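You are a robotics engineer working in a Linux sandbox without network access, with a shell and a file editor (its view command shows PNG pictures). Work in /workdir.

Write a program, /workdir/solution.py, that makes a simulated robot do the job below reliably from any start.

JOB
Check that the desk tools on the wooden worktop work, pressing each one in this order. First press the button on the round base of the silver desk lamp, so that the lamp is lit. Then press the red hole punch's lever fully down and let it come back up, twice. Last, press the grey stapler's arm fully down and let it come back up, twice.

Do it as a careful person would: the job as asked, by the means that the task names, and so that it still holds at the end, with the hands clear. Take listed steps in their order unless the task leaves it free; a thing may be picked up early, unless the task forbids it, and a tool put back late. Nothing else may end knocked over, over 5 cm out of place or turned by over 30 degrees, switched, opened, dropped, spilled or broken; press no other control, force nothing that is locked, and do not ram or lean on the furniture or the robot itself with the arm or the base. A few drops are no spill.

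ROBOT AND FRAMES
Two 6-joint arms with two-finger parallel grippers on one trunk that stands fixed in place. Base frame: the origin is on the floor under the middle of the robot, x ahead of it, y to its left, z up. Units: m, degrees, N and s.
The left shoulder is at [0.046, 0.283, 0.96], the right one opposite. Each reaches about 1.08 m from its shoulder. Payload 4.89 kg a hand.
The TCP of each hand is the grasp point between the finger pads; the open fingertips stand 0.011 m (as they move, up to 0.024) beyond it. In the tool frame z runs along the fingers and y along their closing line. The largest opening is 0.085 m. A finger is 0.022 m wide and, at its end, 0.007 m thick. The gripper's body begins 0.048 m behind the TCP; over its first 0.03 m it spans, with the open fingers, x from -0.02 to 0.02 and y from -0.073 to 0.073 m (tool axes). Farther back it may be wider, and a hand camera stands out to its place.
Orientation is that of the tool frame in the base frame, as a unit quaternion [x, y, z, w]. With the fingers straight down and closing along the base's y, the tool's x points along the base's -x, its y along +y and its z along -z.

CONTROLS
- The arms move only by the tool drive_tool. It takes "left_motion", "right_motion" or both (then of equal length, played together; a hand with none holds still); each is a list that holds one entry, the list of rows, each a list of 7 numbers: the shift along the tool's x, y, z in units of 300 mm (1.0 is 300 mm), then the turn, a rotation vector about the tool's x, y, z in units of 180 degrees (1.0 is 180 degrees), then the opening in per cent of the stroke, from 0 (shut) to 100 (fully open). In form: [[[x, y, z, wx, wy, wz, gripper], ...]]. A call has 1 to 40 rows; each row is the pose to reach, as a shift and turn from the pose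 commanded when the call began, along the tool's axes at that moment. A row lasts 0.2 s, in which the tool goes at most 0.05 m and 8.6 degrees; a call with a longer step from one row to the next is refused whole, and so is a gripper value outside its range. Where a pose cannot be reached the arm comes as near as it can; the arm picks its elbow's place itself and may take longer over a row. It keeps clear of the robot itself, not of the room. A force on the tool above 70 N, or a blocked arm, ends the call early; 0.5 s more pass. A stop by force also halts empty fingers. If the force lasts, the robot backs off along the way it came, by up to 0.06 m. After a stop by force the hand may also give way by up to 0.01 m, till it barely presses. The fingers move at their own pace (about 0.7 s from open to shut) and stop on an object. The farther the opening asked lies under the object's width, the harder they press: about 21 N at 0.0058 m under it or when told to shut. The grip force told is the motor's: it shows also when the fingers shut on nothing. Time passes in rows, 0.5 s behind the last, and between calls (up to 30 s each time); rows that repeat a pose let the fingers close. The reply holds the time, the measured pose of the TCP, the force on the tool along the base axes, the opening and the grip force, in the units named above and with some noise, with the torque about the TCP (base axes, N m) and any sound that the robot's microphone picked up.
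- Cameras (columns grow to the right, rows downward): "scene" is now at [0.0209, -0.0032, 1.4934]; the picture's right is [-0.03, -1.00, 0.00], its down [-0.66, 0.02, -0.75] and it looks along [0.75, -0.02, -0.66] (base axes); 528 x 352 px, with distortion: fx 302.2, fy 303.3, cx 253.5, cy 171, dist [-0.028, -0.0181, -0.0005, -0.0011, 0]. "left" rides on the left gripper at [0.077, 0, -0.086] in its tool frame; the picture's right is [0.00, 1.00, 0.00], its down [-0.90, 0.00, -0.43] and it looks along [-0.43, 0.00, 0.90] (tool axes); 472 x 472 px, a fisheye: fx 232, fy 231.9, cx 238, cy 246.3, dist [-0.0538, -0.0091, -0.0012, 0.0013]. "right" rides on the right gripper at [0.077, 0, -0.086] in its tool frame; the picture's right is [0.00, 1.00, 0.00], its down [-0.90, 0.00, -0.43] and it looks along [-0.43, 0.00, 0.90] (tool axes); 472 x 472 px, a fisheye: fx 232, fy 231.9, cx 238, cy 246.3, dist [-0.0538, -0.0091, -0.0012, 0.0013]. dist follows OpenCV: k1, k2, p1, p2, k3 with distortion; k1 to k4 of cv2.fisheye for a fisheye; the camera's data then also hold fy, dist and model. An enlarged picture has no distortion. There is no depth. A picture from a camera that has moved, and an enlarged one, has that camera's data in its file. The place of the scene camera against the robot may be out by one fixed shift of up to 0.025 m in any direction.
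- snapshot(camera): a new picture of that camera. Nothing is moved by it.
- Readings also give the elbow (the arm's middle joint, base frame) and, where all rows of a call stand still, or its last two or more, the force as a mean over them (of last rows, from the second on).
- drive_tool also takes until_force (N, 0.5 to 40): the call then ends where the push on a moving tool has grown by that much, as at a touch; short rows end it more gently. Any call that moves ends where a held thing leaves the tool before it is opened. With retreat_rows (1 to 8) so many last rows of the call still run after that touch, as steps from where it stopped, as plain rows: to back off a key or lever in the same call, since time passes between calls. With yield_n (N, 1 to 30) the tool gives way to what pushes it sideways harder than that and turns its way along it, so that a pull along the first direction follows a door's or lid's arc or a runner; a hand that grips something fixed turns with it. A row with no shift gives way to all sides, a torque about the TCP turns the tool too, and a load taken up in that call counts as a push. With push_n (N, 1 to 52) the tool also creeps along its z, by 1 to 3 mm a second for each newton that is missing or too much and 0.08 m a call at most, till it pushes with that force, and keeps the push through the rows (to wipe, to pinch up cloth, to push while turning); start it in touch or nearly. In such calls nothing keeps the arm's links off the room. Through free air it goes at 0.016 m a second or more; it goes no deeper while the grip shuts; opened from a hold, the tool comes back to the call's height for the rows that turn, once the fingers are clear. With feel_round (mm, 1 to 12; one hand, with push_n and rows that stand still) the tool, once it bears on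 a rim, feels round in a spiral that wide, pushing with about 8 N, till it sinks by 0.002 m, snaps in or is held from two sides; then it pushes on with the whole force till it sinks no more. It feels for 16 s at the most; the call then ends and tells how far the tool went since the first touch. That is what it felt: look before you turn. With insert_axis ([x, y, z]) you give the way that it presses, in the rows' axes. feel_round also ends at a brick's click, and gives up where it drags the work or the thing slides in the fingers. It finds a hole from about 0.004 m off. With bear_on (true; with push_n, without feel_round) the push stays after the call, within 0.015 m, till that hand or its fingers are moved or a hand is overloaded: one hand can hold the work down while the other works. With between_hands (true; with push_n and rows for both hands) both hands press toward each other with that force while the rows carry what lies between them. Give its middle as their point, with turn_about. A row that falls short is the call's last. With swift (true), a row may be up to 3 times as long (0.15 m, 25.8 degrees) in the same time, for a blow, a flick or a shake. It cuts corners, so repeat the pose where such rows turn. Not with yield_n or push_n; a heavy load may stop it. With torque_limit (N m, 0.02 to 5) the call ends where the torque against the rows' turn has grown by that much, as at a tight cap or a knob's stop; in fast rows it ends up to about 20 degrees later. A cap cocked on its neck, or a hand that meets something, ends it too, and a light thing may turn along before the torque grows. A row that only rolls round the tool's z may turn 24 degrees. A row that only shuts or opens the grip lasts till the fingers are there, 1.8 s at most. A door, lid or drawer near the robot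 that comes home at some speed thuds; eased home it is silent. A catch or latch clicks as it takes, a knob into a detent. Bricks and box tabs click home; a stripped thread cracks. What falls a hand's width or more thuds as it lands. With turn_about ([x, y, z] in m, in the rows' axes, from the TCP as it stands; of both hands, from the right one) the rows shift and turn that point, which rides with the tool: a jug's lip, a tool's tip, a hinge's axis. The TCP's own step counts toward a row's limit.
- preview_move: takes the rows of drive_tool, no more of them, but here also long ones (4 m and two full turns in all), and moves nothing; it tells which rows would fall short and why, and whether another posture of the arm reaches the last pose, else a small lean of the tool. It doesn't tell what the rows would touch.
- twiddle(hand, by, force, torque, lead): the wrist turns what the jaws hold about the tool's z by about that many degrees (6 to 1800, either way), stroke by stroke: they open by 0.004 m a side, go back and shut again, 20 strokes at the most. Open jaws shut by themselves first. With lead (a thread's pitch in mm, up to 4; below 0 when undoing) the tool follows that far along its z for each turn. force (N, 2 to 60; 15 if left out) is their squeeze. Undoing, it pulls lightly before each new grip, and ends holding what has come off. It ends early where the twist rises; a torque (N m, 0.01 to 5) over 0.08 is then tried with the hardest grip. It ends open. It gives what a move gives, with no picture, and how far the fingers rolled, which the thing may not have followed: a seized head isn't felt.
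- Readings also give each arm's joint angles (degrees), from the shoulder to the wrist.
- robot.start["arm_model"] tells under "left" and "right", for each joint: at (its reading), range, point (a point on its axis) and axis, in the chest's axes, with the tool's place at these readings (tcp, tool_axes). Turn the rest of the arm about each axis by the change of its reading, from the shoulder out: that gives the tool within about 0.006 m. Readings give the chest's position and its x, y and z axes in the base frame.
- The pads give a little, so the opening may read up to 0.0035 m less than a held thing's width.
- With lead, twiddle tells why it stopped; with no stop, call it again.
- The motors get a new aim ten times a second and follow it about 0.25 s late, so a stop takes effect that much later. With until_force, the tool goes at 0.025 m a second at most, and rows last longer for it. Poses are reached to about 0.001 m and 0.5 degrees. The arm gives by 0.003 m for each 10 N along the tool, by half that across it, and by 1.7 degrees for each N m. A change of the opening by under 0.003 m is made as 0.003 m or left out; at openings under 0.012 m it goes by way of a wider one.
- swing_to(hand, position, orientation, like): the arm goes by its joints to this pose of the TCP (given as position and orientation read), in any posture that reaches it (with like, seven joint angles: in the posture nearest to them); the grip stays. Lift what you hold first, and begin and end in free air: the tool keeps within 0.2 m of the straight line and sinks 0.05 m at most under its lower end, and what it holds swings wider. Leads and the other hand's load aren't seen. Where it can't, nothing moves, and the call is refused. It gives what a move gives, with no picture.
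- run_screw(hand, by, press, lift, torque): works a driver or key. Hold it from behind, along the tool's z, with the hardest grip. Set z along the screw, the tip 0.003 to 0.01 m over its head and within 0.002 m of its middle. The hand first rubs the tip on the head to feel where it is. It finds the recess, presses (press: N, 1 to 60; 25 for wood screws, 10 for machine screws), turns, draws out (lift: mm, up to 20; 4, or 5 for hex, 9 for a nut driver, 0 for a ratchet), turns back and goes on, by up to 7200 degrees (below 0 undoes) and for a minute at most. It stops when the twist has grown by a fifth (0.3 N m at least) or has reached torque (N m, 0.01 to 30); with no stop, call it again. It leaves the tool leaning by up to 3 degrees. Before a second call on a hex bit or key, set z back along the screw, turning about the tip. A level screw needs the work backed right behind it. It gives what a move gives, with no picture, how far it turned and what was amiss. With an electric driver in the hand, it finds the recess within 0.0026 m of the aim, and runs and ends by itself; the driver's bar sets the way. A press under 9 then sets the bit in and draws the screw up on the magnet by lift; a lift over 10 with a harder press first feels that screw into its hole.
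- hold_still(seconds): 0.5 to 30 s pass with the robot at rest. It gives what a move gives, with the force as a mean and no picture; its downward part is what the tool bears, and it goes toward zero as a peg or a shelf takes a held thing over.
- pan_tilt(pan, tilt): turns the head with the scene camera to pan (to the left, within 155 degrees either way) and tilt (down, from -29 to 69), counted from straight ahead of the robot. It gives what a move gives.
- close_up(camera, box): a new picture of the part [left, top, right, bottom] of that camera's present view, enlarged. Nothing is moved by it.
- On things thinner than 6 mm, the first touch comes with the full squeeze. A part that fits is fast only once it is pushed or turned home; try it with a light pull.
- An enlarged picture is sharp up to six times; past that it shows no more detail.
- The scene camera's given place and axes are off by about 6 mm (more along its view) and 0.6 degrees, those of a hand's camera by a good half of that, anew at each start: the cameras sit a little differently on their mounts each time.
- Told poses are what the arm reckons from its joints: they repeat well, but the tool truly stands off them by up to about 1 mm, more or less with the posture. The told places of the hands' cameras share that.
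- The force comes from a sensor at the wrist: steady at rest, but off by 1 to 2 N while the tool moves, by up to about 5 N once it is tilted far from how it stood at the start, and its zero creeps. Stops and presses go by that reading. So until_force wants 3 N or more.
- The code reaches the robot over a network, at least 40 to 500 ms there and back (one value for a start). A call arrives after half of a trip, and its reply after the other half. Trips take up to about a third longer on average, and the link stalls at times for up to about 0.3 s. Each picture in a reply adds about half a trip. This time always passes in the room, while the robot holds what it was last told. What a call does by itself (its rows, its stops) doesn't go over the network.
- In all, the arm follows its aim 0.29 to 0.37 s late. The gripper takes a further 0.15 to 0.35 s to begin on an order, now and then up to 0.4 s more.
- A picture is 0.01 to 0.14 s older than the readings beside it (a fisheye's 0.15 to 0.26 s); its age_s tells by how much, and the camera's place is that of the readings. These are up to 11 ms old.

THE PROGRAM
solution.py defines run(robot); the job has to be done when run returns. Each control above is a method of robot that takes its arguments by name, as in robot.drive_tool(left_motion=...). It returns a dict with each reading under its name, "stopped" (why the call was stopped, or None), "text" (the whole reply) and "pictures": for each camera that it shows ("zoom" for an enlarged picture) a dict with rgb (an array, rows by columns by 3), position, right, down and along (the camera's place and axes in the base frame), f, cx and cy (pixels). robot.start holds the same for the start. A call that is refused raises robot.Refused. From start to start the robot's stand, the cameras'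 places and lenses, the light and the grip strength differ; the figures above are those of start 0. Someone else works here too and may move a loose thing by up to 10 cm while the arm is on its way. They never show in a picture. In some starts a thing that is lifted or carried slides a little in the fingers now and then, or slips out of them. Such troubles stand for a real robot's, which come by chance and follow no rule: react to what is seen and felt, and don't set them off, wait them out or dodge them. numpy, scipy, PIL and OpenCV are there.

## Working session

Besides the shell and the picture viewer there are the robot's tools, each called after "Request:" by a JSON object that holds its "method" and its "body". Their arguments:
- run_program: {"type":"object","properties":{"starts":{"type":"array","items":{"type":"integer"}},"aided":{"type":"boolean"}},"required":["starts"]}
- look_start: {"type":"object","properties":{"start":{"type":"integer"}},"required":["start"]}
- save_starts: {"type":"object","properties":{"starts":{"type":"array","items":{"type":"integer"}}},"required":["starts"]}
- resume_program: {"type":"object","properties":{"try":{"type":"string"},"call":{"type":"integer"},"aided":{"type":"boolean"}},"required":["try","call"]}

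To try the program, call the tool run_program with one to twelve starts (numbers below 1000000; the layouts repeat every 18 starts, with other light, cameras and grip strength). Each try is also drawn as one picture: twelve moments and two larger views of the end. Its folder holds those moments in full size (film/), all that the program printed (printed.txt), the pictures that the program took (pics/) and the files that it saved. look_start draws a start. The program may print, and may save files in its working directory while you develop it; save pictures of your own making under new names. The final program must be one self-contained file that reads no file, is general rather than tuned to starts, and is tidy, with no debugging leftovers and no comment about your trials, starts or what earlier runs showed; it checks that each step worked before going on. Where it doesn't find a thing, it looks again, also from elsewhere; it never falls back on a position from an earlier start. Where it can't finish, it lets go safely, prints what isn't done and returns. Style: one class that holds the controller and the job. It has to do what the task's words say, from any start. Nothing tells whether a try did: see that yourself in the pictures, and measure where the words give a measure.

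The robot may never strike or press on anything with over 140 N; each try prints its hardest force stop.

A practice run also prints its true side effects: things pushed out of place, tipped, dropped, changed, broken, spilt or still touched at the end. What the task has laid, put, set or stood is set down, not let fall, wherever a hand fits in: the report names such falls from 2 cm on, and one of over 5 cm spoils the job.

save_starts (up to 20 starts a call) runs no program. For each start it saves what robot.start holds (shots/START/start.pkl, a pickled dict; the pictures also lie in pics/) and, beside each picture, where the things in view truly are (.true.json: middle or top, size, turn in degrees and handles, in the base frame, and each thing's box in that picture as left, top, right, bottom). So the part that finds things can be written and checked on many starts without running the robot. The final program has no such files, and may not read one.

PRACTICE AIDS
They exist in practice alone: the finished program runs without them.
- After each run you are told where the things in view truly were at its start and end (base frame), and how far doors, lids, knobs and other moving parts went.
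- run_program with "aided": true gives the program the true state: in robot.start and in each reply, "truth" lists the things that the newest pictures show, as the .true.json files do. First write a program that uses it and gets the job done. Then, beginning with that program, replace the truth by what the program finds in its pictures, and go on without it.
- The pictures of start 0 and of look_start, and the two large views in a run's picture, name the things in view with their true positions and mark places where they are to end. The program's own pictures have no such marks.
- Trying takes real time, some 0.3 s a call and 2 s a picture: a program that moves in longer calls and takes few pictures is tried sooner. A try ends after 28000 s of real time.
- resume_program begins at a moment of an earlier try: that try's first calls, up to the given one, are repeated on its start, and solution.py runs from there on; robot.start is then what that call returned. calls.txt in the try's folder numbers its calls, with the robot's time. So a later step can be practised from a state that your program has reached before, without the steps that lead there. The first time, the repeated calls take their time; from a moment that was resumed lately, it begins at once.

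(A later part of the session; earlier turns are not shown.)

```bash
cd /workdir/dev; cat p2_core.py
```

```text
# The shut hand in its tool frame, as spheres: the fingers first, then knuckles, camera and wrist.
FINGER_BEADS = beads((0, 0, 0.009), (0, 0, -0.02), 0.015)
HAND_BEADS = np.vstack([FINGER_BEADS, beads((0, -0.018, -0.04), (0, 0.018, -0.04), 0.022),
                        beads((0, -0.04, -0.07), (0, 0.04, -0.07), 0.028),
                        beads((0.08, 0, -0.097), (0.04, 0, -0.125), 0.028),
                        beads((0, 0, -0.095), (0, 0, -0.265), 0.045)])
FINGERTIP = np.array([0.011, 0.007, 0.024])  # half width, half thickness and reach of the shut fingers

MARGIN = 0.04          # m of free air that the planner tries to keep round the arm
LEAST_GAP = 0.005      # m under which a plan is not used
STAND_OFF = 0.11       # m back along the fingers, where the hand stops to look
HOVER = 0.03           # m over the spot, where it looks once more
TOUCH_FORCE = 4.0      # N
MOST_FORCE = 55.0      # N
STROKES = 2
SURE, FAIR = 0.55, 0.35
LIGHT_POOL = (0.3, 0.0, 0.0)
CAMERA_SLOTS = {"scene": slice(1, 4), "left": slice(4, 7), "right": slice(7, 10)}
ATTEMPTS = 4


class DeskToolCheck:
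    """Finds the three tools in the pictures, plans the arms round the lamp and presses by feel."""

    def __init__(self, robot):
        self.robot = robot
        self.state = dict(robot.start)
        self.arms = {hand: self.read_arm(hand) for hand in HANDS}
        self.places = {}            # tool -> x, y, heading
        self.offsets = np.zeros(10)  # the worktop's height, then each camera's offset from its told place
        self.certainty = np.diag(np.repeat([1.0, 0.015, 0.0025, 0.0025], [1, 3, 3, 3]) ** -2.0)
        self.beyond = np.zeros((0, 2))
        self.lamp_lit = False
        self.strokes = {"hole punch": 0, "stapler": 0}
        self.busy_hand = None

    # ------------------------------------------------------------------ the job

    def run(self):
        try:
            self.survey()
            self.light_lamp()
            for name in self.strokes:
                self.work_lever(name)
        except (RuntimeError, self.robot.Refused) as trouble:
            print(f"Stopped: {trouble}")
        try:
            self.clear_hand()
        except (RuntimeError, self.robot.Refused) as trouble:
            print(f"The hand is not parked: {trouble}")
        missing = [] if self.lamp_lit else ["the desk lamp is not lit"]
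        missing += [f"the {name} got {done} of {STROKES} full strokes" for name, done in self.strokes.items()
                    if done < STROKES]
        print("Not done: " + "; ".join(missing) if missing else "Done: lamp lit, hole punch and stapler pressed twice.")

    def light_lamp(self):
        for _ in range(ATTEMPTS):
            hand = self.approach("desk lamp")
            before = self.picture("scene")
            self.press_button(hand)
            gain = self.light_gain(before, self.picture("scene"))
            print(f"desk lamp: the light under the shade changed by a factor of {gain:.2f}")
            if gain > 1.12:
                self.lamp_lit = True
                return
        raise RuntimeError("the desk lamp does not light")

    def work_lever(self, name):
        for _ in range(ATTEMPTS):
            hand = self.approach(name)
            while self.strokes[name] < STROKES and self.stroke(hand, name):
                self.strokes[name] += 1
            if self.strokes[name] == STROKES:
                return
        raise RuntimeError(f"the {name} could not be pressed fully down")

    def approach(self, name):
        """Brings a fingertip just over the tool's pressing spot and follows the tool if it is moved meanwhile."""
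        for _ in range(2 * ATTEMPTS):
            self.track(name)
            planned = self.places[name].copy()
            hand, axes = self.choose_posture(name)
            if self.busy_hand not in (None, hand):
                self.clear_hand()
            self.busy_hand = hand
            for back, up in ((STAND_OFF, HOVER), (0.0, HOVER)):
                goal = self.pressing_position(name, axes) - back * axes[:, 2] + up * UP
                if not self.travel(hand, goal, axes):
                    break
                self.track(name, hand)
                if self.moved(name, planned) > 0.015:
                    break
            else:
                self.move(hand, [(self.pressing_position(name, axes) + HOVER * UP, axes)])
                return hand
        raise RuntimeError(f"the hand did not get to the {name}")

    def clear_hand(self):
        """Draws the working hand back to its own side of the robot, well over the worktop."""
        hand = self.busy_hand
        if hand is None:
            return
        shoulder = self.arms[hand]["point"][1]
        position, axes = self.pose(hand)
        self.move(hand, [(position + 0.02 * UP - 0.03 * axes[:, 2], axes)])
        rest = np.array([shoulder[0] + 0.36, shoulder[1], self.worktop + 0.22])
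        if not self.travel(hand, rest, FINGERS_DOWN):
            raise RuntimeError(f"the {hand} hand met something on its way back")
        self.busy_hand = None

    # ------------------------------------------------------------------ pressing by feel

    def press_button(self, hand):
        """One push on the lamp's button, till it clicks or yields no more."""
        start, axes = self.pose(hand)
        zero = self.weigh(hand)
        if self.touch(hand, HOVER + 0.012):
            while not self.heard("click") and self.push(hand) - zero < 45.0:
                level = self.pose(hand)[0][2]
                self.nudge(hand, -0.002 * UP)
                self.trace(hand, "button")
                if self.pose(hand)[0][2] < start[2] - HOVER - 0.015:
                    break
            self.nudge(hand, -0.002 * UP)
            self.trace(hand, "button")
        self.nudge(hand, 0.025 * UP)
        self.move(hand, [(start, axes)])

    def stroke(self, hand, name):
        """Presses a lever down to its stop and lets it rise again. Tells whether it went all the way."""
        tool = TOOLS[name]
        hover, axes = self.pose(hand)
        forward = tool["drift"] * self.heading(name)
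        seen_top = self.pressing_position(name, axes)[2]
        zero = self.weigh(hand)
        if not self.touch(hand, hover[2] - seen_top + 0.012):
            self.move(hand, [(hover, axes)])
            return False
        top = self.pose(hand)[0]
        print("seen top", seen_top, "felt", top[2])
        self.trace(hand, name)
        step, sunk, force, at_stop = 0.8 * tool["travel"], 0.0, 0.0, False
        lead = 0.5 * step
        while not at_stop and force < MOST_FORCE and sunk < tool["travel"] + 0.008:
            self.nudge(hand, lead * forward - step * UP)
            self.trace(hand, name)
            lead = top[2] - self.pose(hand)[0][2] - sunk
            rise = self.push(hand) - zero - force
            sunk, force, step = sunk + lead, force + rise, 0.003
            at_stop = lead < 0.0005 and rise > 3.0 and sunk > 0.75 * tool["travel"]
        slack = force / 2200.0
        self.nudge(hand, (slack + sunk - 0.006) * UP - (sunk - 0.004) * forward)
        self.trace(hand, name)
        carried = self.push(hand)
        self.nudge(hand, 0.02 * UP)
        self.move(hand, [(hover, axes)])
        carried -= self.weigh(hand)
        print(f"{name}: down by {1000 * sunk:.1f} mm with {force:.0f} N, followed the finger up with {carried:.1f} N")
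        return at_stop

    def touch(self, hand, reach):
        """Lowers the fingertip till it meets something, by the given reach at most."""
        position, axes = self.pose(hand)
        self.move(hand, [(position - reach * UP, axes)], step=0.002, until_force=TOUCH_FORCE)
        return self.state["stopped"] is not None

    def nudge(self, hand, shift):
        """A slow shift of the commanded pose, then a rest in which the force is averaged."""
        position, axes = self.pose(hand)
        self.move(hand, [(position + shift, axes)], step=0.004, rest=2)

    def weigh(self, hand):
        self.call("hold_still", seconds=0.5)
        return self.push(hand)

    def push(self, hand):
        return self.state[f"{hand}_mean force"][2]

    def heard(self, sound):
        return any(line.startswith("heard") and sound in line for line in self.state["text"].splitlines())

    # ------------------------------------------------------------------ driving the arms

    def call(self, control, **arguments):
        reply = getattr(self.robot, control)(**arguments)
        for hand in HANDS:
            if f"{hand}_ft_force" in reply:
                self.state[f"{hand}_mean force"] = reply[f"{hand}_ft_force"]
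        self.state.update(reply)
        return reply

    def pose(self, hand):
        return (np.array(self.state[f"{hand}_position"]),
                Rotation.from_quat(self.state[f"{hand}_orientation"]).as_matrix())

    @staticmethod
    def between(poses, step):
        """Poses along straight lines through the given ones, the first left out."""
        positions, turns = [], []
        for (p0, a0), (p1, a1) in zip(poses, poses[1:]):
            turn = Rotation.from_matrix(a1 @ a0.T).as_rotvec()
            count = int(max(np.linalg.norm(p1 - p0) / step, np.linalg.norm(turn) / np.radians(5))) + 1
            parts = np.arange(1, count + 1)[:, None] / count
            positions.append(p0 + parts * (p1 - p0))
            turns.append(spin(parts * turn) @ a0)
        return np.vstack(positions), np.vstack(turns)

    def move(self, hand, poses, step=0.025, rest=0, **options):
        """Drives the shut hand through the poses. Tells whether it went on unhindered."""
        positions, turns = self.between([self.pose(hand), *poses], step)
        for first in range(0, len(positions), 36):
            origin, axes = self.pose(hand)
            shifts = (positions[first:first + 36] - origin) @ axes / 0.3
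            rolls = Rotation.from_matrix(axes.T @ turns[first:first + 36]).as_rotvec() / np.pi
            rows = np.c_[shifts, rolls, np.zeros(len(shifts))].tolist()
            if self.call("drive_tool", **{f"{hand}_motion": [rows + rows[-1:] * rest]}, **options)["stopped"]:
                return False
        return True

    def travel(self, hand, position, axes):
        """Goes round the obstacles to a pose. Tells whether it arrived; backs off if it met something."""
        start = self.pose(hand)
        if self.state[f"{hand}_gripper_width"] > 0.005:
            self.move(hand, [start], rest=3)
        if not self.move(hand, self.choose_path(hand, (position, axes))):
            here, turn = self.pose(hand)
            self.move(hand, [(here + 0.03 * unit(start[0] - here), turn)])
            return False
        return np.linalg.norm(self.pose(hand)[0] - position) < 0.008

    # ------------------------------------------------------------------ planning

    def read_arm(self, hand):
        """The arm's joints in the base frame, and spheres that cover each of its links."""
        model = self.state["arm_model"][hand]
        chest, turn = np.array(self.state["chest position"]), np.array(self.state["chest axes"])
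        point, axis = np.array(model["point"]) @ turn + chest, unit(np.array(model["axis"]) @ turn)
        tcp, tool = np.array(model["tcp"]) @ turn + chest, (np.array(model["tool_axes"]) @ turn).T
        elbow = point[3] + axis[3] * (axis[3] @ (point[1] - point[3]))
        wrist = point[5] + axis[5] * (axis[5] @ (point[6] - point[5]))
        links = {6: np.c_[HAND_BEADS[:, :3] @ tool.T + tcp, HAND_BEADS[:, 3]],
                 5: beads(point[5] + 0.02 * unit(point[5] - wrist), wrist, 0.045),
                 4: beads(point[4] + 0.02 * unit(point[4] - point[5]), point[5], 0.045),
                 3: beads(point[3], point[4], 0.05),
                 1: np.vstack([beads(0.5 * (point[1] + elbow), elbow, 0.06), beads(elbow, point[3], 0.06)])}
        return {"point": point, "axis": axis, "at": np.radians(model["at"]), "range": np.radians(model["range"]),
                "tcp": tcp, "tool": tool, "links": links}

    def joints(self, hand):
        return np.radians(self.state[f"{hand}_joint angles"])[None]

    def link_frames(self, hand, joints):
        """For many postures at once, the turn and shift of each link from the arm model's posture."""
        arm = self.arms[hand]
        turn, shift, frames = np.tile(np.eye(3), (len(joints), 1, 1)), np.zeros((len(joints), 3)), []
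        for point, axis, angles in zip(arm["point"], arm["axis"], (joints - arm["at"]).T):
            own = spin(angles[:, None] * axis)
            shift = shift + np.einsum("nij,nj->ni", turn, point - own @ point)
            turn = turn @ own
            frames.append((turn, shift))
        return frames

    def reach(self, hand, positions, turns):
        """Joint angles for many tool poses, on from the present posture, and which of the poses they reach."""
        arm = self.arms[hand]
        joints = np.repeat(self.joints(hand), len(positions), axis=0)
        for _ in range(16):
            frames = self.link_frames(hand, joints)
            tcp = frames[-1][0] @ arm["tcp"] + frames[-1][1]
            twist = Rotation.from_matrix(turns @ (frames[-1][0] @ arm["tool"]).transpose(0, 2, 1)).as_rotvec()
            error = np.c_[positions - tcp, 0.3 * twist]
            columns = [np.c_[np.cross(turn @ axis, tcp - turn @ point - shift), 0.3 * turn @ axis]
                       for (turn, shift), point, axis in zip(frames, arm["point"], arm["axis"])]
            jacobian = np.stack(columns, axis=1)
            change = np.linalg.solve(jacobian @ jacobian.transpose(0, 2, 1) + 1e-3 * np.eye(7),
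                                     jacobian @ error[:, :, None])[:, :, 0]
            change *= np.minimum(1.0, 0.35 / (np.abs(change).max(axis=1, keepdims=True) + 1e-9))
            joints = np.clip(joints + change, *arm["range"].T)
        wrist_bent = np.abs(np.sin(joints[:, 5])) > 0.4
        return joints, wrist_bent & (np.linalg.norm(error, axis=1) < 0.002)

    def body(self, hand, joints):
        """The arm's spheres (posture, sphere, x y z radius), the fingers first."""
        frames, parts = self.link_frames(hand, joints), []
        for link, spheres in self.arms[hand]["links"].items():
            turn, shift = frames[link]
            centres = spheres[:, :3] @ turn.transpose(0, 2, 1) + shift[:, None]
            parts.append(np.dstack([centres, np.tile(spheres[:, 3], (len(joints), 1))]))
        return np.concatenate(parts, axis=1)

    def bulk(self, name):
        spheres = TOOLS[name]["bulk"]
        return np.c_[self.placed(spheres[:, :3], self.places[name]), spheres[:, 3]]

    def gaps(self, hand, positions, turns, pressing=None):
        """For each tool pose, the arm's least distance from known obstacles, and a cost for being near any."""
        joints, reached = self.reach(hand, positions, turns)
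        body = self.body(hand, joints)
        centres, radii = body[..., :3], body[..., 3]
        gap = centres[..., 2] - self.worktop - radii
        obstacles = {name: self.bulk(name) for name in self.places}
        if self.busy_hand in (None, hand):
            other = HANDS[hand == "left"]
            obstacles[other] = self.body(other, self.joints(other))[0]
        for name, spheres in obstacles.items():
            distances, nearest = cKDTree(spheres[:, :3]).query(centres, k=4)
            near = (distances - spheres[nearest, 3]).min(axis=-1) - radii
            if name == pressing:
                near[:, :len(FINGER_BEADS)] = MARGIN
            gap = np.minimum(gap, near)
        if pressing:
            gap = gap[:, len(FINGER_BEADS):]
        least = np.where(reached, gap.min(axis=1), -1.0)
        crowding = np.clip(1 - gap / MARGIN, 0, None) ** 2
        unknown = np.clip(1 - (self.room_distance(centres) - radii) / MARGIN, 0, 2) ** 2
        return least, crowding.max(axis=1) + 0.1 * crowding.sum(axis=1) + 0.5 * unknown.max(axis=1)

    def pressing_position(self, name, axes):
        """Where the TCP stands when the lowest part of the fingertip lies on the tool's pressing spot."""
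        lowest = np.clip(-axes[..., 2, :] / 0.12, -1, 1) * FINGERTIP
        return self.placed(np.array(TOOLS[name]["spot"]), self.places[name]) - np.einsum("...ij,...j->...i", axes, lowest)

    def choose_posture(self, name):
        """The hand and the most upright lean of it that press a tool with the arm clear of everything else."""
        leans = [(0, 0), *itertools.product(range(8, 57, 8), range(0, 360, 30))]
        tilt, bearing, roll = np.radians([(*lean, r) for lean in leans for r in range(-60, 61, 20)]).T
        hinges = np.c_[-np.sin(bearing), np.cos(bearing), np.zeros(len(tilt))]
        turns = spin(tilt[:, None] * hinges) @ spin(roll[:, None] * UP) @ FINGERS_DOWN
        spots = self.pressing_position(name, turns)
        askew = np.abs(turns[:, :, 2] @ np.cross(UP, self.heading(name)))
        choices = []
        for hand in HANDS:
            cost = 1.5 * tilt ** 2 + 0.5 * tilt + 0.1 * roll ** 2 + TOOLS[name].get("narrow", 0) * askew
            cost += 0.15 * (hand != self.busy_hand) - 2.0 * SIDE[hand] * spots[:, 1]
            for offset in (-TOOLS[name]["travel"] * UP, HOVER * UP, HOVER * UP - STAND_OFF * turns[:, :, 2]):
                least, crowding = self.gaps(hand, spots + offset, turns, pressing=name)
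                cost = np.where(least < LEAST_GAP, np.inf, cost + 0.5 * crowding)
            choices.append((cost.min(), hand, turns[cost.argmin()]))
            self.note(name, hand, cost.min(), np.degrees([tilt, bearing, roll])[:, cost.argmin()])
        cost, hand, axes = min(choices, key=lambda choice: choice[0])
        if not np.isfinite(cost):
            raise RuntimeError(f"there is no room to press the {name}")
        return hand, axes

    def choose_path(self, hand, goal):
        """The straight way to a pose if it is clear, else the best detour on the robot's side."""
        start = self.pose(hand)
        ends, end_crowding = self.gaps(hand, *map(np.array, zip(start, goal)))
        detours = [np.array([-back, SIDE[hand] * out, up]) for back, out, up in
                   itertools.product((0.0, 0.06, 0.13), (0.0, 0.06, 0.13), (0.0, 0.06))][1:]
        paths = [[goal]] + [[(start[0] + d, start[1]), goal] for d in detours]
        paths += [[(goal[0] + d, goal[1]), goal] for d in detours]
        paths += [[(start[0] + d, start[1]), (goal[0] + d, goal[1]), goal] for d in detours]
        best, best_cost = None, np.inf
        for path in paths:
            least, crowding = self.gaps(hand, *self.between([start, *path], 0.015))
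            excess = crowding.max() - end_crowding.max()
            cost = 3 * excess + 0.05 * crowding.sum() + 0.01 * len(least)
            if least.min() >= min(LEAST_GAP, ends[0] - 0.002) and cost < best_cost:
                best, best_cost = path, cost
                self.note("path", len(path), ends, least.min(), excess)
                if len(path) == 1 and excess < 0.05:
                    break
        if best is None:
            raise RuntimeError(f"there is no clear way for the {hand} arm")
        return best

    # ------------------------------------------------------------------ where the tools are

    def placed(self, points, place):
        """Points of a tool's own frame in the base frame."""
        return points @ spin(place[2] * UP).T + (place[0], place[1], self.worktop)

    def heading(self, name):
        return spin(self.places[name][2] * UP)[:, 0]

    def apart(self, name, place, other):
        """How far two places of a tool lie apart, at its middle or at its pressing spot."""
        points = np.array([(0, 0, 0), TOOLS[name]["spot"]])
        return np.linalg.norm(self.placed(points, place) - self.placed(points, other), axis=1).max()

    @property
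    def worktop(self):
        return self.offsets[0]

    def picture(self, camera):
        return self.call("snapshot", camera=camera)["pictures"][camera]
```

```bash
cd /workdir/dev; cat p3_view.py p4_find.py p9_aided.py off.py cam.py t3.py
```

```text
    # ------------------------------------------------------------------ pictures

    def prepare(self, picture, camera):
        """A picture with its camera's corrected place, its colour measures and what may hide the tools in it."""
        red, green, blue = cv2.GaussianBlur(picture["rgb"].astype(np.float32), (0, 0), 0.7).transpose(2, 0, 1)
        measures = np.dstack([-np.log(red + green + 60) / 0.5,
                              (red - 2 * green + blue) / 80,
                              (blue + 10) / (red + 10) / 0.25])
        left, _, right = np.linalg.svd([picture["right"], picture["down"], picture["along"]])
        axes = left @ right
        mount = np.eye(3) if camera == "scene" else axes.T
        eye = picture["position"] + mount @ self.offsets[CAMERA_SLOTS[camera]]
        hiding = np.vstack([self.body(hand, self.joints(hand))[0] for hand in HANDS])
        hiding = hiding[np.linalg.norm(hiding[:, :3] - eye, axis=1) > hiding[:, 3] + 0.02]
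        return {**picture, "camera": camera, "eye": eye, "axes": axes, "mount": mount, "measures": measures,
                "hiding": hiding}

    @staticmethod
    def project(view, points):
        """Pixels of points, and whether they lie in the picture."""
        x, y, z = np.moveaxis((points - view["eye"]) @ view["axes"].T, -1, 0)
        k = view.get("dist", np.zeros(5))
        off_axis = np.hypot(x, y) + 1e-9
        angle = np.arctan2(off_axis, z)
        height, width = view["rgb"].shape[:2]
        if view.get("model") == "fisheye":
            bent = angle * np.polyval([*k[::-1], 1], angle ** 2)
            u, v = x * bent / off_axis, y * bent / off_axis
            inside = (angle < 1.4) & (view["f"] * bent < 0.49 * width)
        else:
            x, y = x / np.maximum(z, 1e-3), y / np.maximum(z, 1e-3)
            r2 = x * x + y * y
            radial = 1 + r2 * (k[0] + r2 * (k[1] + r2 * k[4]))
            u = x * radial + 2 * k[2] * x * y + k[3] * (r2 + 2 * x * x)
            v = y * radial + 2 * k[3] * x * y + k[2] * (r2 + 2 * y * y)
            inside = angle < 0.95
        u, v = view["cx"] + view["f"] * u, view["cy"] + view.get("fy", view["f"]) * v
        return np.stack([u, v], axis=-1), inside & (u > 0) & (u < width - 1) & (v > 0) & (v < height - 1)

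    def sample(self, view, points, layer="measures"):
        """What a picture shows at a table of points, and which of them lie in it."""
        pixels, inside = self.project(view, points)
        pixels = np.clip(pixels, -1, 4000).astype(np.float32)
        return cv2.remap(view[layer], pixels, None, cv2.INTER_LINEAR, borderMode=cv2.BORDER_REPLICATE), inside

    @staticmethod
    def hidden(view, points, spheres):
        """Which points lie behind one of the spheres, as the camera sees them."""
        rays, centres = points - view["eye"], spheres[:, :3] - view["eye"]
        along = unit(rays) @ centres.T
        met = ((centres ** 2).sum(axis=1) - along ** 2 < spheres[:, 3] ** 2) & (along > 0)
        return (met & (along < np.linalg.norm(rays, axis=-1, keepdims=True))).any(axis=-1)

    def outline(self, view, name, place):
        """Points on a tool's visible outlines, their outward normals, and the colour measure that rises inward."""
        eye = view["eye"]
        sight = unit(self.placed(np.zeros(3), place) - eye)
        across = unit(np.cross(sight, view["axes"][1] + 0.01))
        plane = np.array([across, np.cross(sight, across)]).T

        def flat(points):
            return ((points - eye) @ plane / ((points - eye) @ sight)[:, None]).astype(np.float32)

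        loops = []
        for colour, corners in TOOLS[name]["parts"]:
            corners = self.placed(corners, place)
            loop = corners[cv2.convexHull(flat(corners), returnPoints=False)[:, 0]]
            loops.append((colour, np.vstack([loop, loop[:1]])))
        found = []
        for index, (colour, loop) in enumerate(loops):
            run = np.r_[0, np.cumsum(np.linalg.norm(np.diff(loop @ plane, axis=0), axis=1))]
            marks = np.linspace(0, run[-1], max(32, int(run[-1] / 0.005)), endpoint=False)
            points, ahead = (np.array([np.interp(m, run, c) for c in loop.T]).T for m in (marks, marks + 0.001))
            normals = unit(np.cross(ahead - points, points - eye))
            outside = flat(points + 0.001 * normals)
            shown, on_dark = np.ones(len(points), bool), np.zeros(len(points), bool)
            for other, (other_colour, other_loop) in enumerate(loops):
                rim = flat(other_loop)
                edges, offsets = np.diff(rim, axis=0), outside[:, None] - rim[:-1]
                within = (edges[:, 0] * offsets[..., 1] - edges[:, 1] * offsets[..., 0] >= 0).all(axis=1)
                if other > index or other_colour == colour:
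                    shown &= ~within
                elif other_colour == "dark":
                    on_dark |= within
            rising = np.where(on_dark[:, None], -np.array(CONTRAST["dark"]), CONTRAST[colour])
            found.append(np.c_[points, normals, rising][shown])
        return np.hsplit(np.vstack(found), 3)

    def edges(self, view, name, place, span):
        """Outline points and normals, with the offset and strength of the best edge within the span of each."""
        points, normals, rising = self.outline(view, name, place)
        pixel = np.linalg.norm(points.mean(axis=0) - view["eye"]) / view["f"]
        pitch = max(0.0004, 0.5 * pixel)
        half = int(span / pitch) + 1
        offsets = np.arange(-half - 3, half + 4) * pitch
        values, inside = self.sample(view, points[:, None] + offsets[:, None] * normals[:, None])
        profile = np.einsum("poc,pc->po", values, rising)
        response = profile[:, :-6] - profile[:, 6:]
        offsets = offsets[3:-3]
        best = (response * np.exp(-0.5 * (offsets / (offsets[-1] + pitch)) ** 2)).argmax(axis=1)
        near = np.clip(response, 0, None) ** 2 * (np.abs(np.arange(len(offsets)) - best[:, None]) <= 2)
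        offset = near @ offsets / (near.sum(axis=1) + 1e-9)
        strength = np.tanh(np.clip(response[np.arange(len(best)), best], 0, None) / 0.4)
        seen = inside.all(axis=1) & ~self.hidden(view, points, view["hiding"])
        dark = rising[seen, 0] > 0
        weight = 1 + dark * seen.sum() / max(dark.sum(), 20)
        return points[seen], normals[seen], offset[seen], strength[seen], weight, seen.mean()

    def fit(self, view, name, place):
        """Slides and turns a tool's shape onto the edges near it. Gives its place and a score from 0 to 1."""
        place = np.array(place, float)
        for span in (0.012, 0.009, 0.006, 0.004, 0.003):
            points, normals, offset, strength, _, _ = self.edges(view, name, place, span)
            swing = np.cross(UP, points - self.placed(np.zeros(3), place))
            slopes = np.c_[normals[:, :2], (normals * swing).sum(axis=1) / 0.05]
            change = np.zeros(3)
            for _ in range(4):
                weighted = slopes.T * strength ** 2 / (1 + ((offset - slopes @ change) / (0.4 * span)) ** 2)
                change = np.linalg.solve(weighted @ slopes + 0.2 * np.eye(3), weighted @ offset)
            place += change / (1, 1, 0.05)
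        _, _, _, strength, weight, shown = self.edges(view, name, place, 0.001)
        return place, min(1.0, shown / 0.6) * (strength @ weight) / (weight.sum() + 1e-9)

    def search(self, view, name, centre, reach):
        """The places round a centre where a picture, seen as from above, best matches a tool's colours."""
        cell, half = 0.004, 30
        level = self.worktop + 0.5 * TOOLS[name]["spot"][2]
        tile = int(np.clip(0.2 * (view["eye"][2] - level), 0.04, reach) / cell)
        count = int(np.ceil(reach / (2 * tile * cell) - 0.5))
        steps = np.arange(-tile - half, tile + half + 1) * cell
        found = []
        for shift in itertools.product(np.arange(-count, count + 1) * 2 * tile * cell, repeat=2):
            middle = np.add(centre[:2], shift)
            points = np.dstack(np.meshgrid(middle[0] + steps, middle[1] + steps, level))
            above, inside = self.sample(view, points)
            if not inside[half:-half, half:-half].any():
                continue
            above[~inside] = np.median(above[inside], axis=0)
            for heading in np.radians(range(0, 360, 15)):
                pattern = np.zeros((2 * half + 1, 2 * half + 1, 3), np.float32)
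                for colour, corners in TOOLS[name]["parts"]:
                    rays = self.placed(corners, (*middle, heading)) - view["eye"]
                    cast = view["eye"][:2] + rays[:, :2] * (level - view["eye"][2]) / rays[:, 2:]
                    hull = cv2.convexHull((16 * ((cast - middle) / cell + half)).astype(np.int32))
                    cv2.fillConvexPoly(pattern, hull, CONTRAST[colour], shift=4)
                mask = cv2.dilate(pattern.max(axis=2), np.ones((7, 7)))
                match = cv2.matchTemplate(above, pattern, cv2.TM_CCOEFF_NORMED, mask=mask)
                match = np.where(inside[half:-half, half:-half] & (np.abs(match) <= 1), match, 0)
                row, column = np.unravel_index(match.argmax(), match.shape)
                found.append((match.max(), (*points[row + half, column + half, :2], heading)))
        return [place for _, place in sorted(found, reverse=True)[:10]]

    def locate(self, name, views, centre, reach, slack):
        """Finds a tool within reach of a centre. Views that place it within the slack of the best one count too."""
        known = [self.places[name]] if name in self.places else []
        fits = [[self.fit(view, name, place) for place in known + self.search(view, name, centre, reach)]
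                for view in views]
        best, score = max(itertools.chain(*fits), key=lambda fit: fit[1], default=(None, 0))
        self.note("locate", name, score, best)
        if score < SURE:
            return False
        sightings = []
        for view, own in zip(views, fits):
            near = [fit for fit in own + [self.fit(view, name, best)] if self.apart(name, fit[0], best) < slack]
            place, score = max(near, key=lambda fit: fit[1], default=(None, 0))
            self.note("   view", view["camera"], score, place)
            if score > FAIR:
                sightings.append((view, place, score))
        self.fuse(name, sightings)
        return True

    def fuse(self, name, sightings):
        """Crosses the lines of sight to a tool's spot. All looks so far tell the worktop's height and the
        offsets of the cameras; the tool's place comes from this look alone."""
        spot = np.array(TOOLS[name]["spot"])
        size = len(self.offsets)
        normal, right, heading = np.zeros((size + 2, size + 2)), np.zeros(size + 2), 0j
        normal[:size, :size], right[:size] = self.certainty, self.certainty @ self.offsets
        for view, place, score in sightings:
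            line = self.placed(spot, place) - view["eye"]
            error = (0.0012 + 0.003 * np.linalg.norm(line)) / score ** 2
            across = (np.eye(3) - np.outer(unit(line), unit(line))) / error ** 2
            slopes = np.zeros((3, size + 2))
            slopes[:, 0], slopes[:, size:] = UP, np.eye(3)[:, :2]
            slopes[:, CAMERA_SLOTS[view["camera"]]] = -view["mount"]
            normal += slopes.T @ across @ slopes
            right += slopes.T @ across @ (view["position"] - spot[2] * UP)
            heading += np.exp(1j * place[2]) / error ** 2
        covariance = np.linalg.inv(normal)
        solution = covariance @ right
        self.offsets, self.certainty = solution[:size], np.linalg.inv(covariance[:size, :size])
        self.places[name] = np.r_[solution[size:] - (spin(np.angle(heading) * UP) @ spot)[:2], np.angle(heading)]

    def find_red(self, views):
        """The middle of the space that looks red from two or more sides, or None."""
        points = np.stack(np.mgrid[0.1:1.2:0.015, -0.9:0.9:0.015, 0.4:1.3:0.015], axis=-1)
        votes = np.zeros(points.shape[:3])
        for view in views:
            values, inside = self.sample(view, points.reshape(len(points), -1, 3))
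            votes += (inside & (values[..., 1] > 0.55)).reshape(votes.shape)
        labels, count = ndimage.label(votes >= max(2, votes.max()))
        return points[labels == np.bincount(labels[labels > 0]).argmax()].mean(axis=0) if count else None

    def map_room(self, views):
        """Points behind the farthest bare wood in each direction: walls and whatever else stands there."""
        bearings, ranges = np.meshgrid(np.radians(np.arange(-90, 91)), np.arange(0.1, 1.4, 0.01), indexing="ij")
        points = np.dstack([ranges * np.cos(bearings), ranges * np.sin(bearings), np.full(ranges.shape, self.worktop)])
        from_punch = np.linalg.norm(points[..., :2] - self.places["hole punch"][:2], axis=-1)
        bare = np.zeros(ranges.shape, bool)
        for view in views:
            values, inside = self.sample(view, points)
            sample = inside & (from_punch > 0.1) & (from_punch < 0.16)
            if sample.any():
                bare |= inside & (np.abs(values - np.median(values[sample], axis=0)) < (0.9, 0.45, 0.45)).all(axis=-1)
        for place in self.places.values():
            bare |= np.linalg.norm(points[..., :2] - place[:2], axis=-1) < 0.1
        labels, _ = ndimage.label(ndimage.binary_opening(bare, iterations=2))
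        farthest = (ranges * (labels == labels.flat[from_punch.argmin()])).max(axis=1, keepdims=True)
        behind = (farthest > 0) & (ranges > farthest) & (ranges < farthest + 0.15)
        self.beyond = points[::2, ::2, :2][behind[::2, ::2]]

    def glow(self):
        """The brightness of the worktop under the shade against that of the room round it."""
        view = self.view("scene")
        levels = []
        for radii in (np.linspace(0.02, 0.13, 12), np.linspace(0.4, 0.6, 12)):
            points = self.placed(np.array([ring(LIGHT_POOL, radius) for radius in radii]), self.places["desk lamp"])
            values, inside = self.sample(view, points, "rgb")
            seen = inside & ~self.hidden(view, points, view["hiding"])
            levels.append(np.median(values[seen].sum(axis=-1)) if seen.any() else np.nan)
        return levels[0] / levels[1]

    # dev: truth-fed perception that collects pictures
    def note(self,*a): print('   #',*[np.round(x,3) if isinstance(x,(float,np.ndarray)) else x for x in a])
    def trace(self,hand,tag):
        s=self.state
        print('   .',tag,s['t'],s[hand+'_position'],s[hand+'_mean force'],[self.T[n]['now'] for n in ('desk lamp switch','hole punch lever','stapler arm')],[l for l in s['text'].splitlines() if l.startswith('heard')])
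    def room_distance(self,c): return np.full(c.shape[:-1],1.0)
    def light_gain(self,a,b):
        self.data.append(dict(kind='light',views=[a,b],places=dict(self.places)))
        return 2.0
    def from_truth(self):
        T=self.T; self.worktop=0.87
        y=np.radians(T['desk lamp']['yaw']-90); d=np.array([np.cos(y),np.sin(y)]); e=np.array([-d[1],d[0]])
        self.places['desk lamp']=np.r_[np.array(T['desk lamp switch']['centre'][:2])-0.024*d-0.046*e,y]
        for n,l,off in (('hole punch','hole punch lever',0.029),('stapler','stapler arm',0.059)):
            a=T[l]['axis']; y=np.arctan2(-a[0],a[1])
            self.places[n]=np.r_[np.array(T[l]['pivot'][:2])+off*np.array([np.cos(y),np.sin(y)]),y]
    def survey(self):
        self.T={}; self.data=[]
        for t in self.state['truth']: self.T[t['name']]=t
        old=self.call
        def call(c,**k):
            r=old(c,**k)
            for t in r.get('truth',[]): self.T[t['name']]=t
            return r
        self.call=call
        self.from_truth()
        self.call('pan_tilt',pan=0,tilt=46)
    def track(self,name,hand=None):
        import sys; 
        self.picture('scene'); self.from_truth()
        sc=self.state['pictures']['scene']
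        c=(self.placed(np.array([0,0,0.03]),self.places[name])-sc['position'])@np.array([sc['right'],sc['down'],sc['along']]).T
        u,v=sc['cx']+sc['f']*c[0]/c[2],sc['cy']+sc['f']*c[1]/c[2]
        views={'scene':sc,'zoom':self.call('close_up',camera='scene',box=[int(u-84),int(v-56),int(u+84),int(v+56)])['pictures']['zoom']}
        for h in HANDS: views[h]=self.picture(h)
        old=dict(self.places); self.from_truth()
        for n in old:
            if self.moved(n,old[n])>0.004: print('MOVED',n,old[n],self.places[n],self.state['t'])
        self.data.append(dict(kind='track',name=name,hand=hand,views=views,places=dict(self.places),lit=self.lamp_lit,state={k:v for k,v in self.state.items() if k not in('pictures','truth')}))


def run(robot):
    import pickle
    job=DeskToolCheck(robot); job.run()
    pickle.dump(job.data,open('data.pkl','wb'))
import sys,pickle,glob,types; sys.path[:0]=['/workdir/dev']
import numpy as np,cv2
from cam import start,things
def module(parts='p0_head p1_shapes p1b_colours p2_core p3_view p4_find'.split()):
    import os
    src=''.join(open(f'/workdir/dev/{p}.py').read() for p in parts if os.path.exists(f'/workdir/dev/{p}.py'))
    m=types.ModuleType('S'); exec(compile(src,'S','exec'),m.__dict__); return m
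S=module()
class R: Refused=KeyError
def true_places(T):
    P={}
    y=np.radians(T['desk lamp']['yaw']-90); d=np.array([np.cos(y),np.sin(y)]); e=np.array([-d[1],d[0]])
    P['desk lamp']=np.r_[np.array(T['desk lamp switch']['centre'][:2])-S.TOOLS['desk lamp']['spot'][0]*d-S.TOOLS['desk lamp']['spot'][1]*e,y]
    for n,l,off in (('hole punch','hole punch lever',0.029),('stapler','stapler arm',0.059)):
        a=T[l]['axis']; y=np.arctan2(-a[0],a[1])
        P[n]=np.r_[np.array(T[l]['pivot'][:2])+off*np.array([np.cos(y),np.sin(y)]),y]
    return P
def job(i):
    r=R(); r.start=start(i); j=S.DeskToolCheck(r); j.offsets[0]=0.87; j.note=lambda *a:None; return j
def data(i,run='004'): return pickle.load(open(glob.glob(f'/workdir/runs/{run}_start{i}/data.pkl')[0],'rb'))
def draw(j,v,name,place,size=400,pad=0.3,spheres=None):
    P,N,C=j.outline(v,name,place); px,_=j.project(v,P)
    lo,hi=px.min(0),px.max(0); c=(lo+hi)/2; h=(hi-lo).max()*(0.5+pad/2); s=size/(2*h)
    im=cv2.warpAffine(v['rgb'],np.array([[s,0,-(c[0]-h)*s],[0,s,-(c[1]-h)*s]]),(size,size),flags=cv2.INTER_CUBIC)
    hid=j.hidden(v,P,v['hiding'])
    for p,k,hd in zip((px-c+h)*s,C,hid):
        col=(255,255,0) if k[0]<0 else (0,255,0) if k[0]>0 else (0,0,255) if k[1]>0 else (255,0,255)
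        if not hd: cv2.circle(im,(int(round(p[0])),int(round(p[1]))),1,col,-1)
    return im
def save(rows,path='/workdir/dev/m.png'): cv2.imwrite(path,np.vstack([np.hstack(r) for r in rows])[:,:,::-1])
import numpy as np,cv2,json,pickle
def load(path):
    p=json.load(open(path+'.json')); p={k:(np.array(v) if isinstance(v,list) else v) for k,v in p.items()}
    p['rgb']=cv2.imread(path+'.png')[:,:,::-1].copy(); return p
def axes(p):
    u,_,vt=np.linalg.svd(np.array([p['right'],p['down'],p['along']])); return u@vt
def project(p,X):
    X=np.asarray(X,float); c=(X-p['position'])@axes(p).T
    x,y,z=c[...,0],c[...,1],c[...,2]
    m=p.get('model'); d=p.get('dist')
    if m=='fisheye':
        r=np.hypot(x,y)+1e-12; t=np.arctan2(r,z); t2=t*t
        s=t*(1+t2*(d[0]+t2*(d[1]+t2*(d[2]+t2*d[3]))))/r; a,b=x*s,y*s
    else:
        z=np.maximum(z,1e-3);a,b=x/z,y/z
        if d is not None:
            r2=np.minimum(a*a+b*b,2); k=1+r2*(d[0]+r2*(d[1]+r2*d[4]))
            a,b=a*k+2*d[2]*a*b+d[3]*(r2+2*a*a),b*k+d[2]*(r2+2*b*b)+2*d[3]*a*b
    return np.stack([p['cx']+p['f']*a,p['cy']+p.get('fy',p['f'])*b],-1)
def ray(p,px):
    px=np.asarray(px,float).reshape(-1,1,2); K=np.array([[p['f'],0,p['cx']],[0,p.get('fy',p['f']),p['cy']],[0,0,1]])
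    if p.get('model')=='fisheye': n=cv2.fisheye.undistortPoints(px,K,np.array(p['dist']))
    else: n=cv2.undistortPoints(px,K,np.array(p.get('dist',np.zeros(5))))
    v=np.c_[n.reshape(-1,2),np.ones(len(n))]@axes(p); return v/np.linalg.norm(v,axis=1)[:,None]
def things(i):
    T={}
    for c in ['scene','left','right']:
        for t in json.load(open(f'/workdir/shots/{i}/pics/000_{c}.true.json'))['things']: T.setdefault(t['name'],t)
    return T
def start(i): return pickle.load(open(f'/workdir/shots/{i}/start.pkl','rb'))
from off import *
import time
for i in map(int,sys.argv[1:]):
    j=job(i); P=true_places(things(i)); pics=j.state['pictures']; t=time.time(); log=[]
    j.note=lambda *a: log.append(f'{a[2]:.2f}') if a[0]!='locate' else log.append('|')
    V=lambda:[j.prepare(pics[c],c) for c in ('scene','left','right')]
    red=j.find_red(V()); j.offsets[0]=red[2]-0.045; z0=j.worktop
    for n,r in (('hole punch',0.06),('desk lamp',0.35),('stapler',0.35)):
        if n=='hole punch': j.locate(n,V(),red,r,0.07)
        elif j.locate(n,V()[:1],red,r,0.07): j.locate(n,V(),j.places[n],0.04,0.03)
    err=[(np.r_[1000*(j.placed(np.array(S.TOOLS[n]['spot']),j.places[n])-j.placed(np.array(S.TOOLS[n]['spot']),P[n]))[:2],np.degrees((j.places[n][2]-P[n][2]+np.pi)%(2*np.pi)-np.pi)]).round().astype(int).tolist() if n in j.places else None for n in ('hole punch','desk lamp','stapler')]
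    print(i,f'{time.time()-t:.0f}s z0 {1000*(z0-.87):.0f} z {1000*(j.worktop-.87):.1f}',*err,*log)
```

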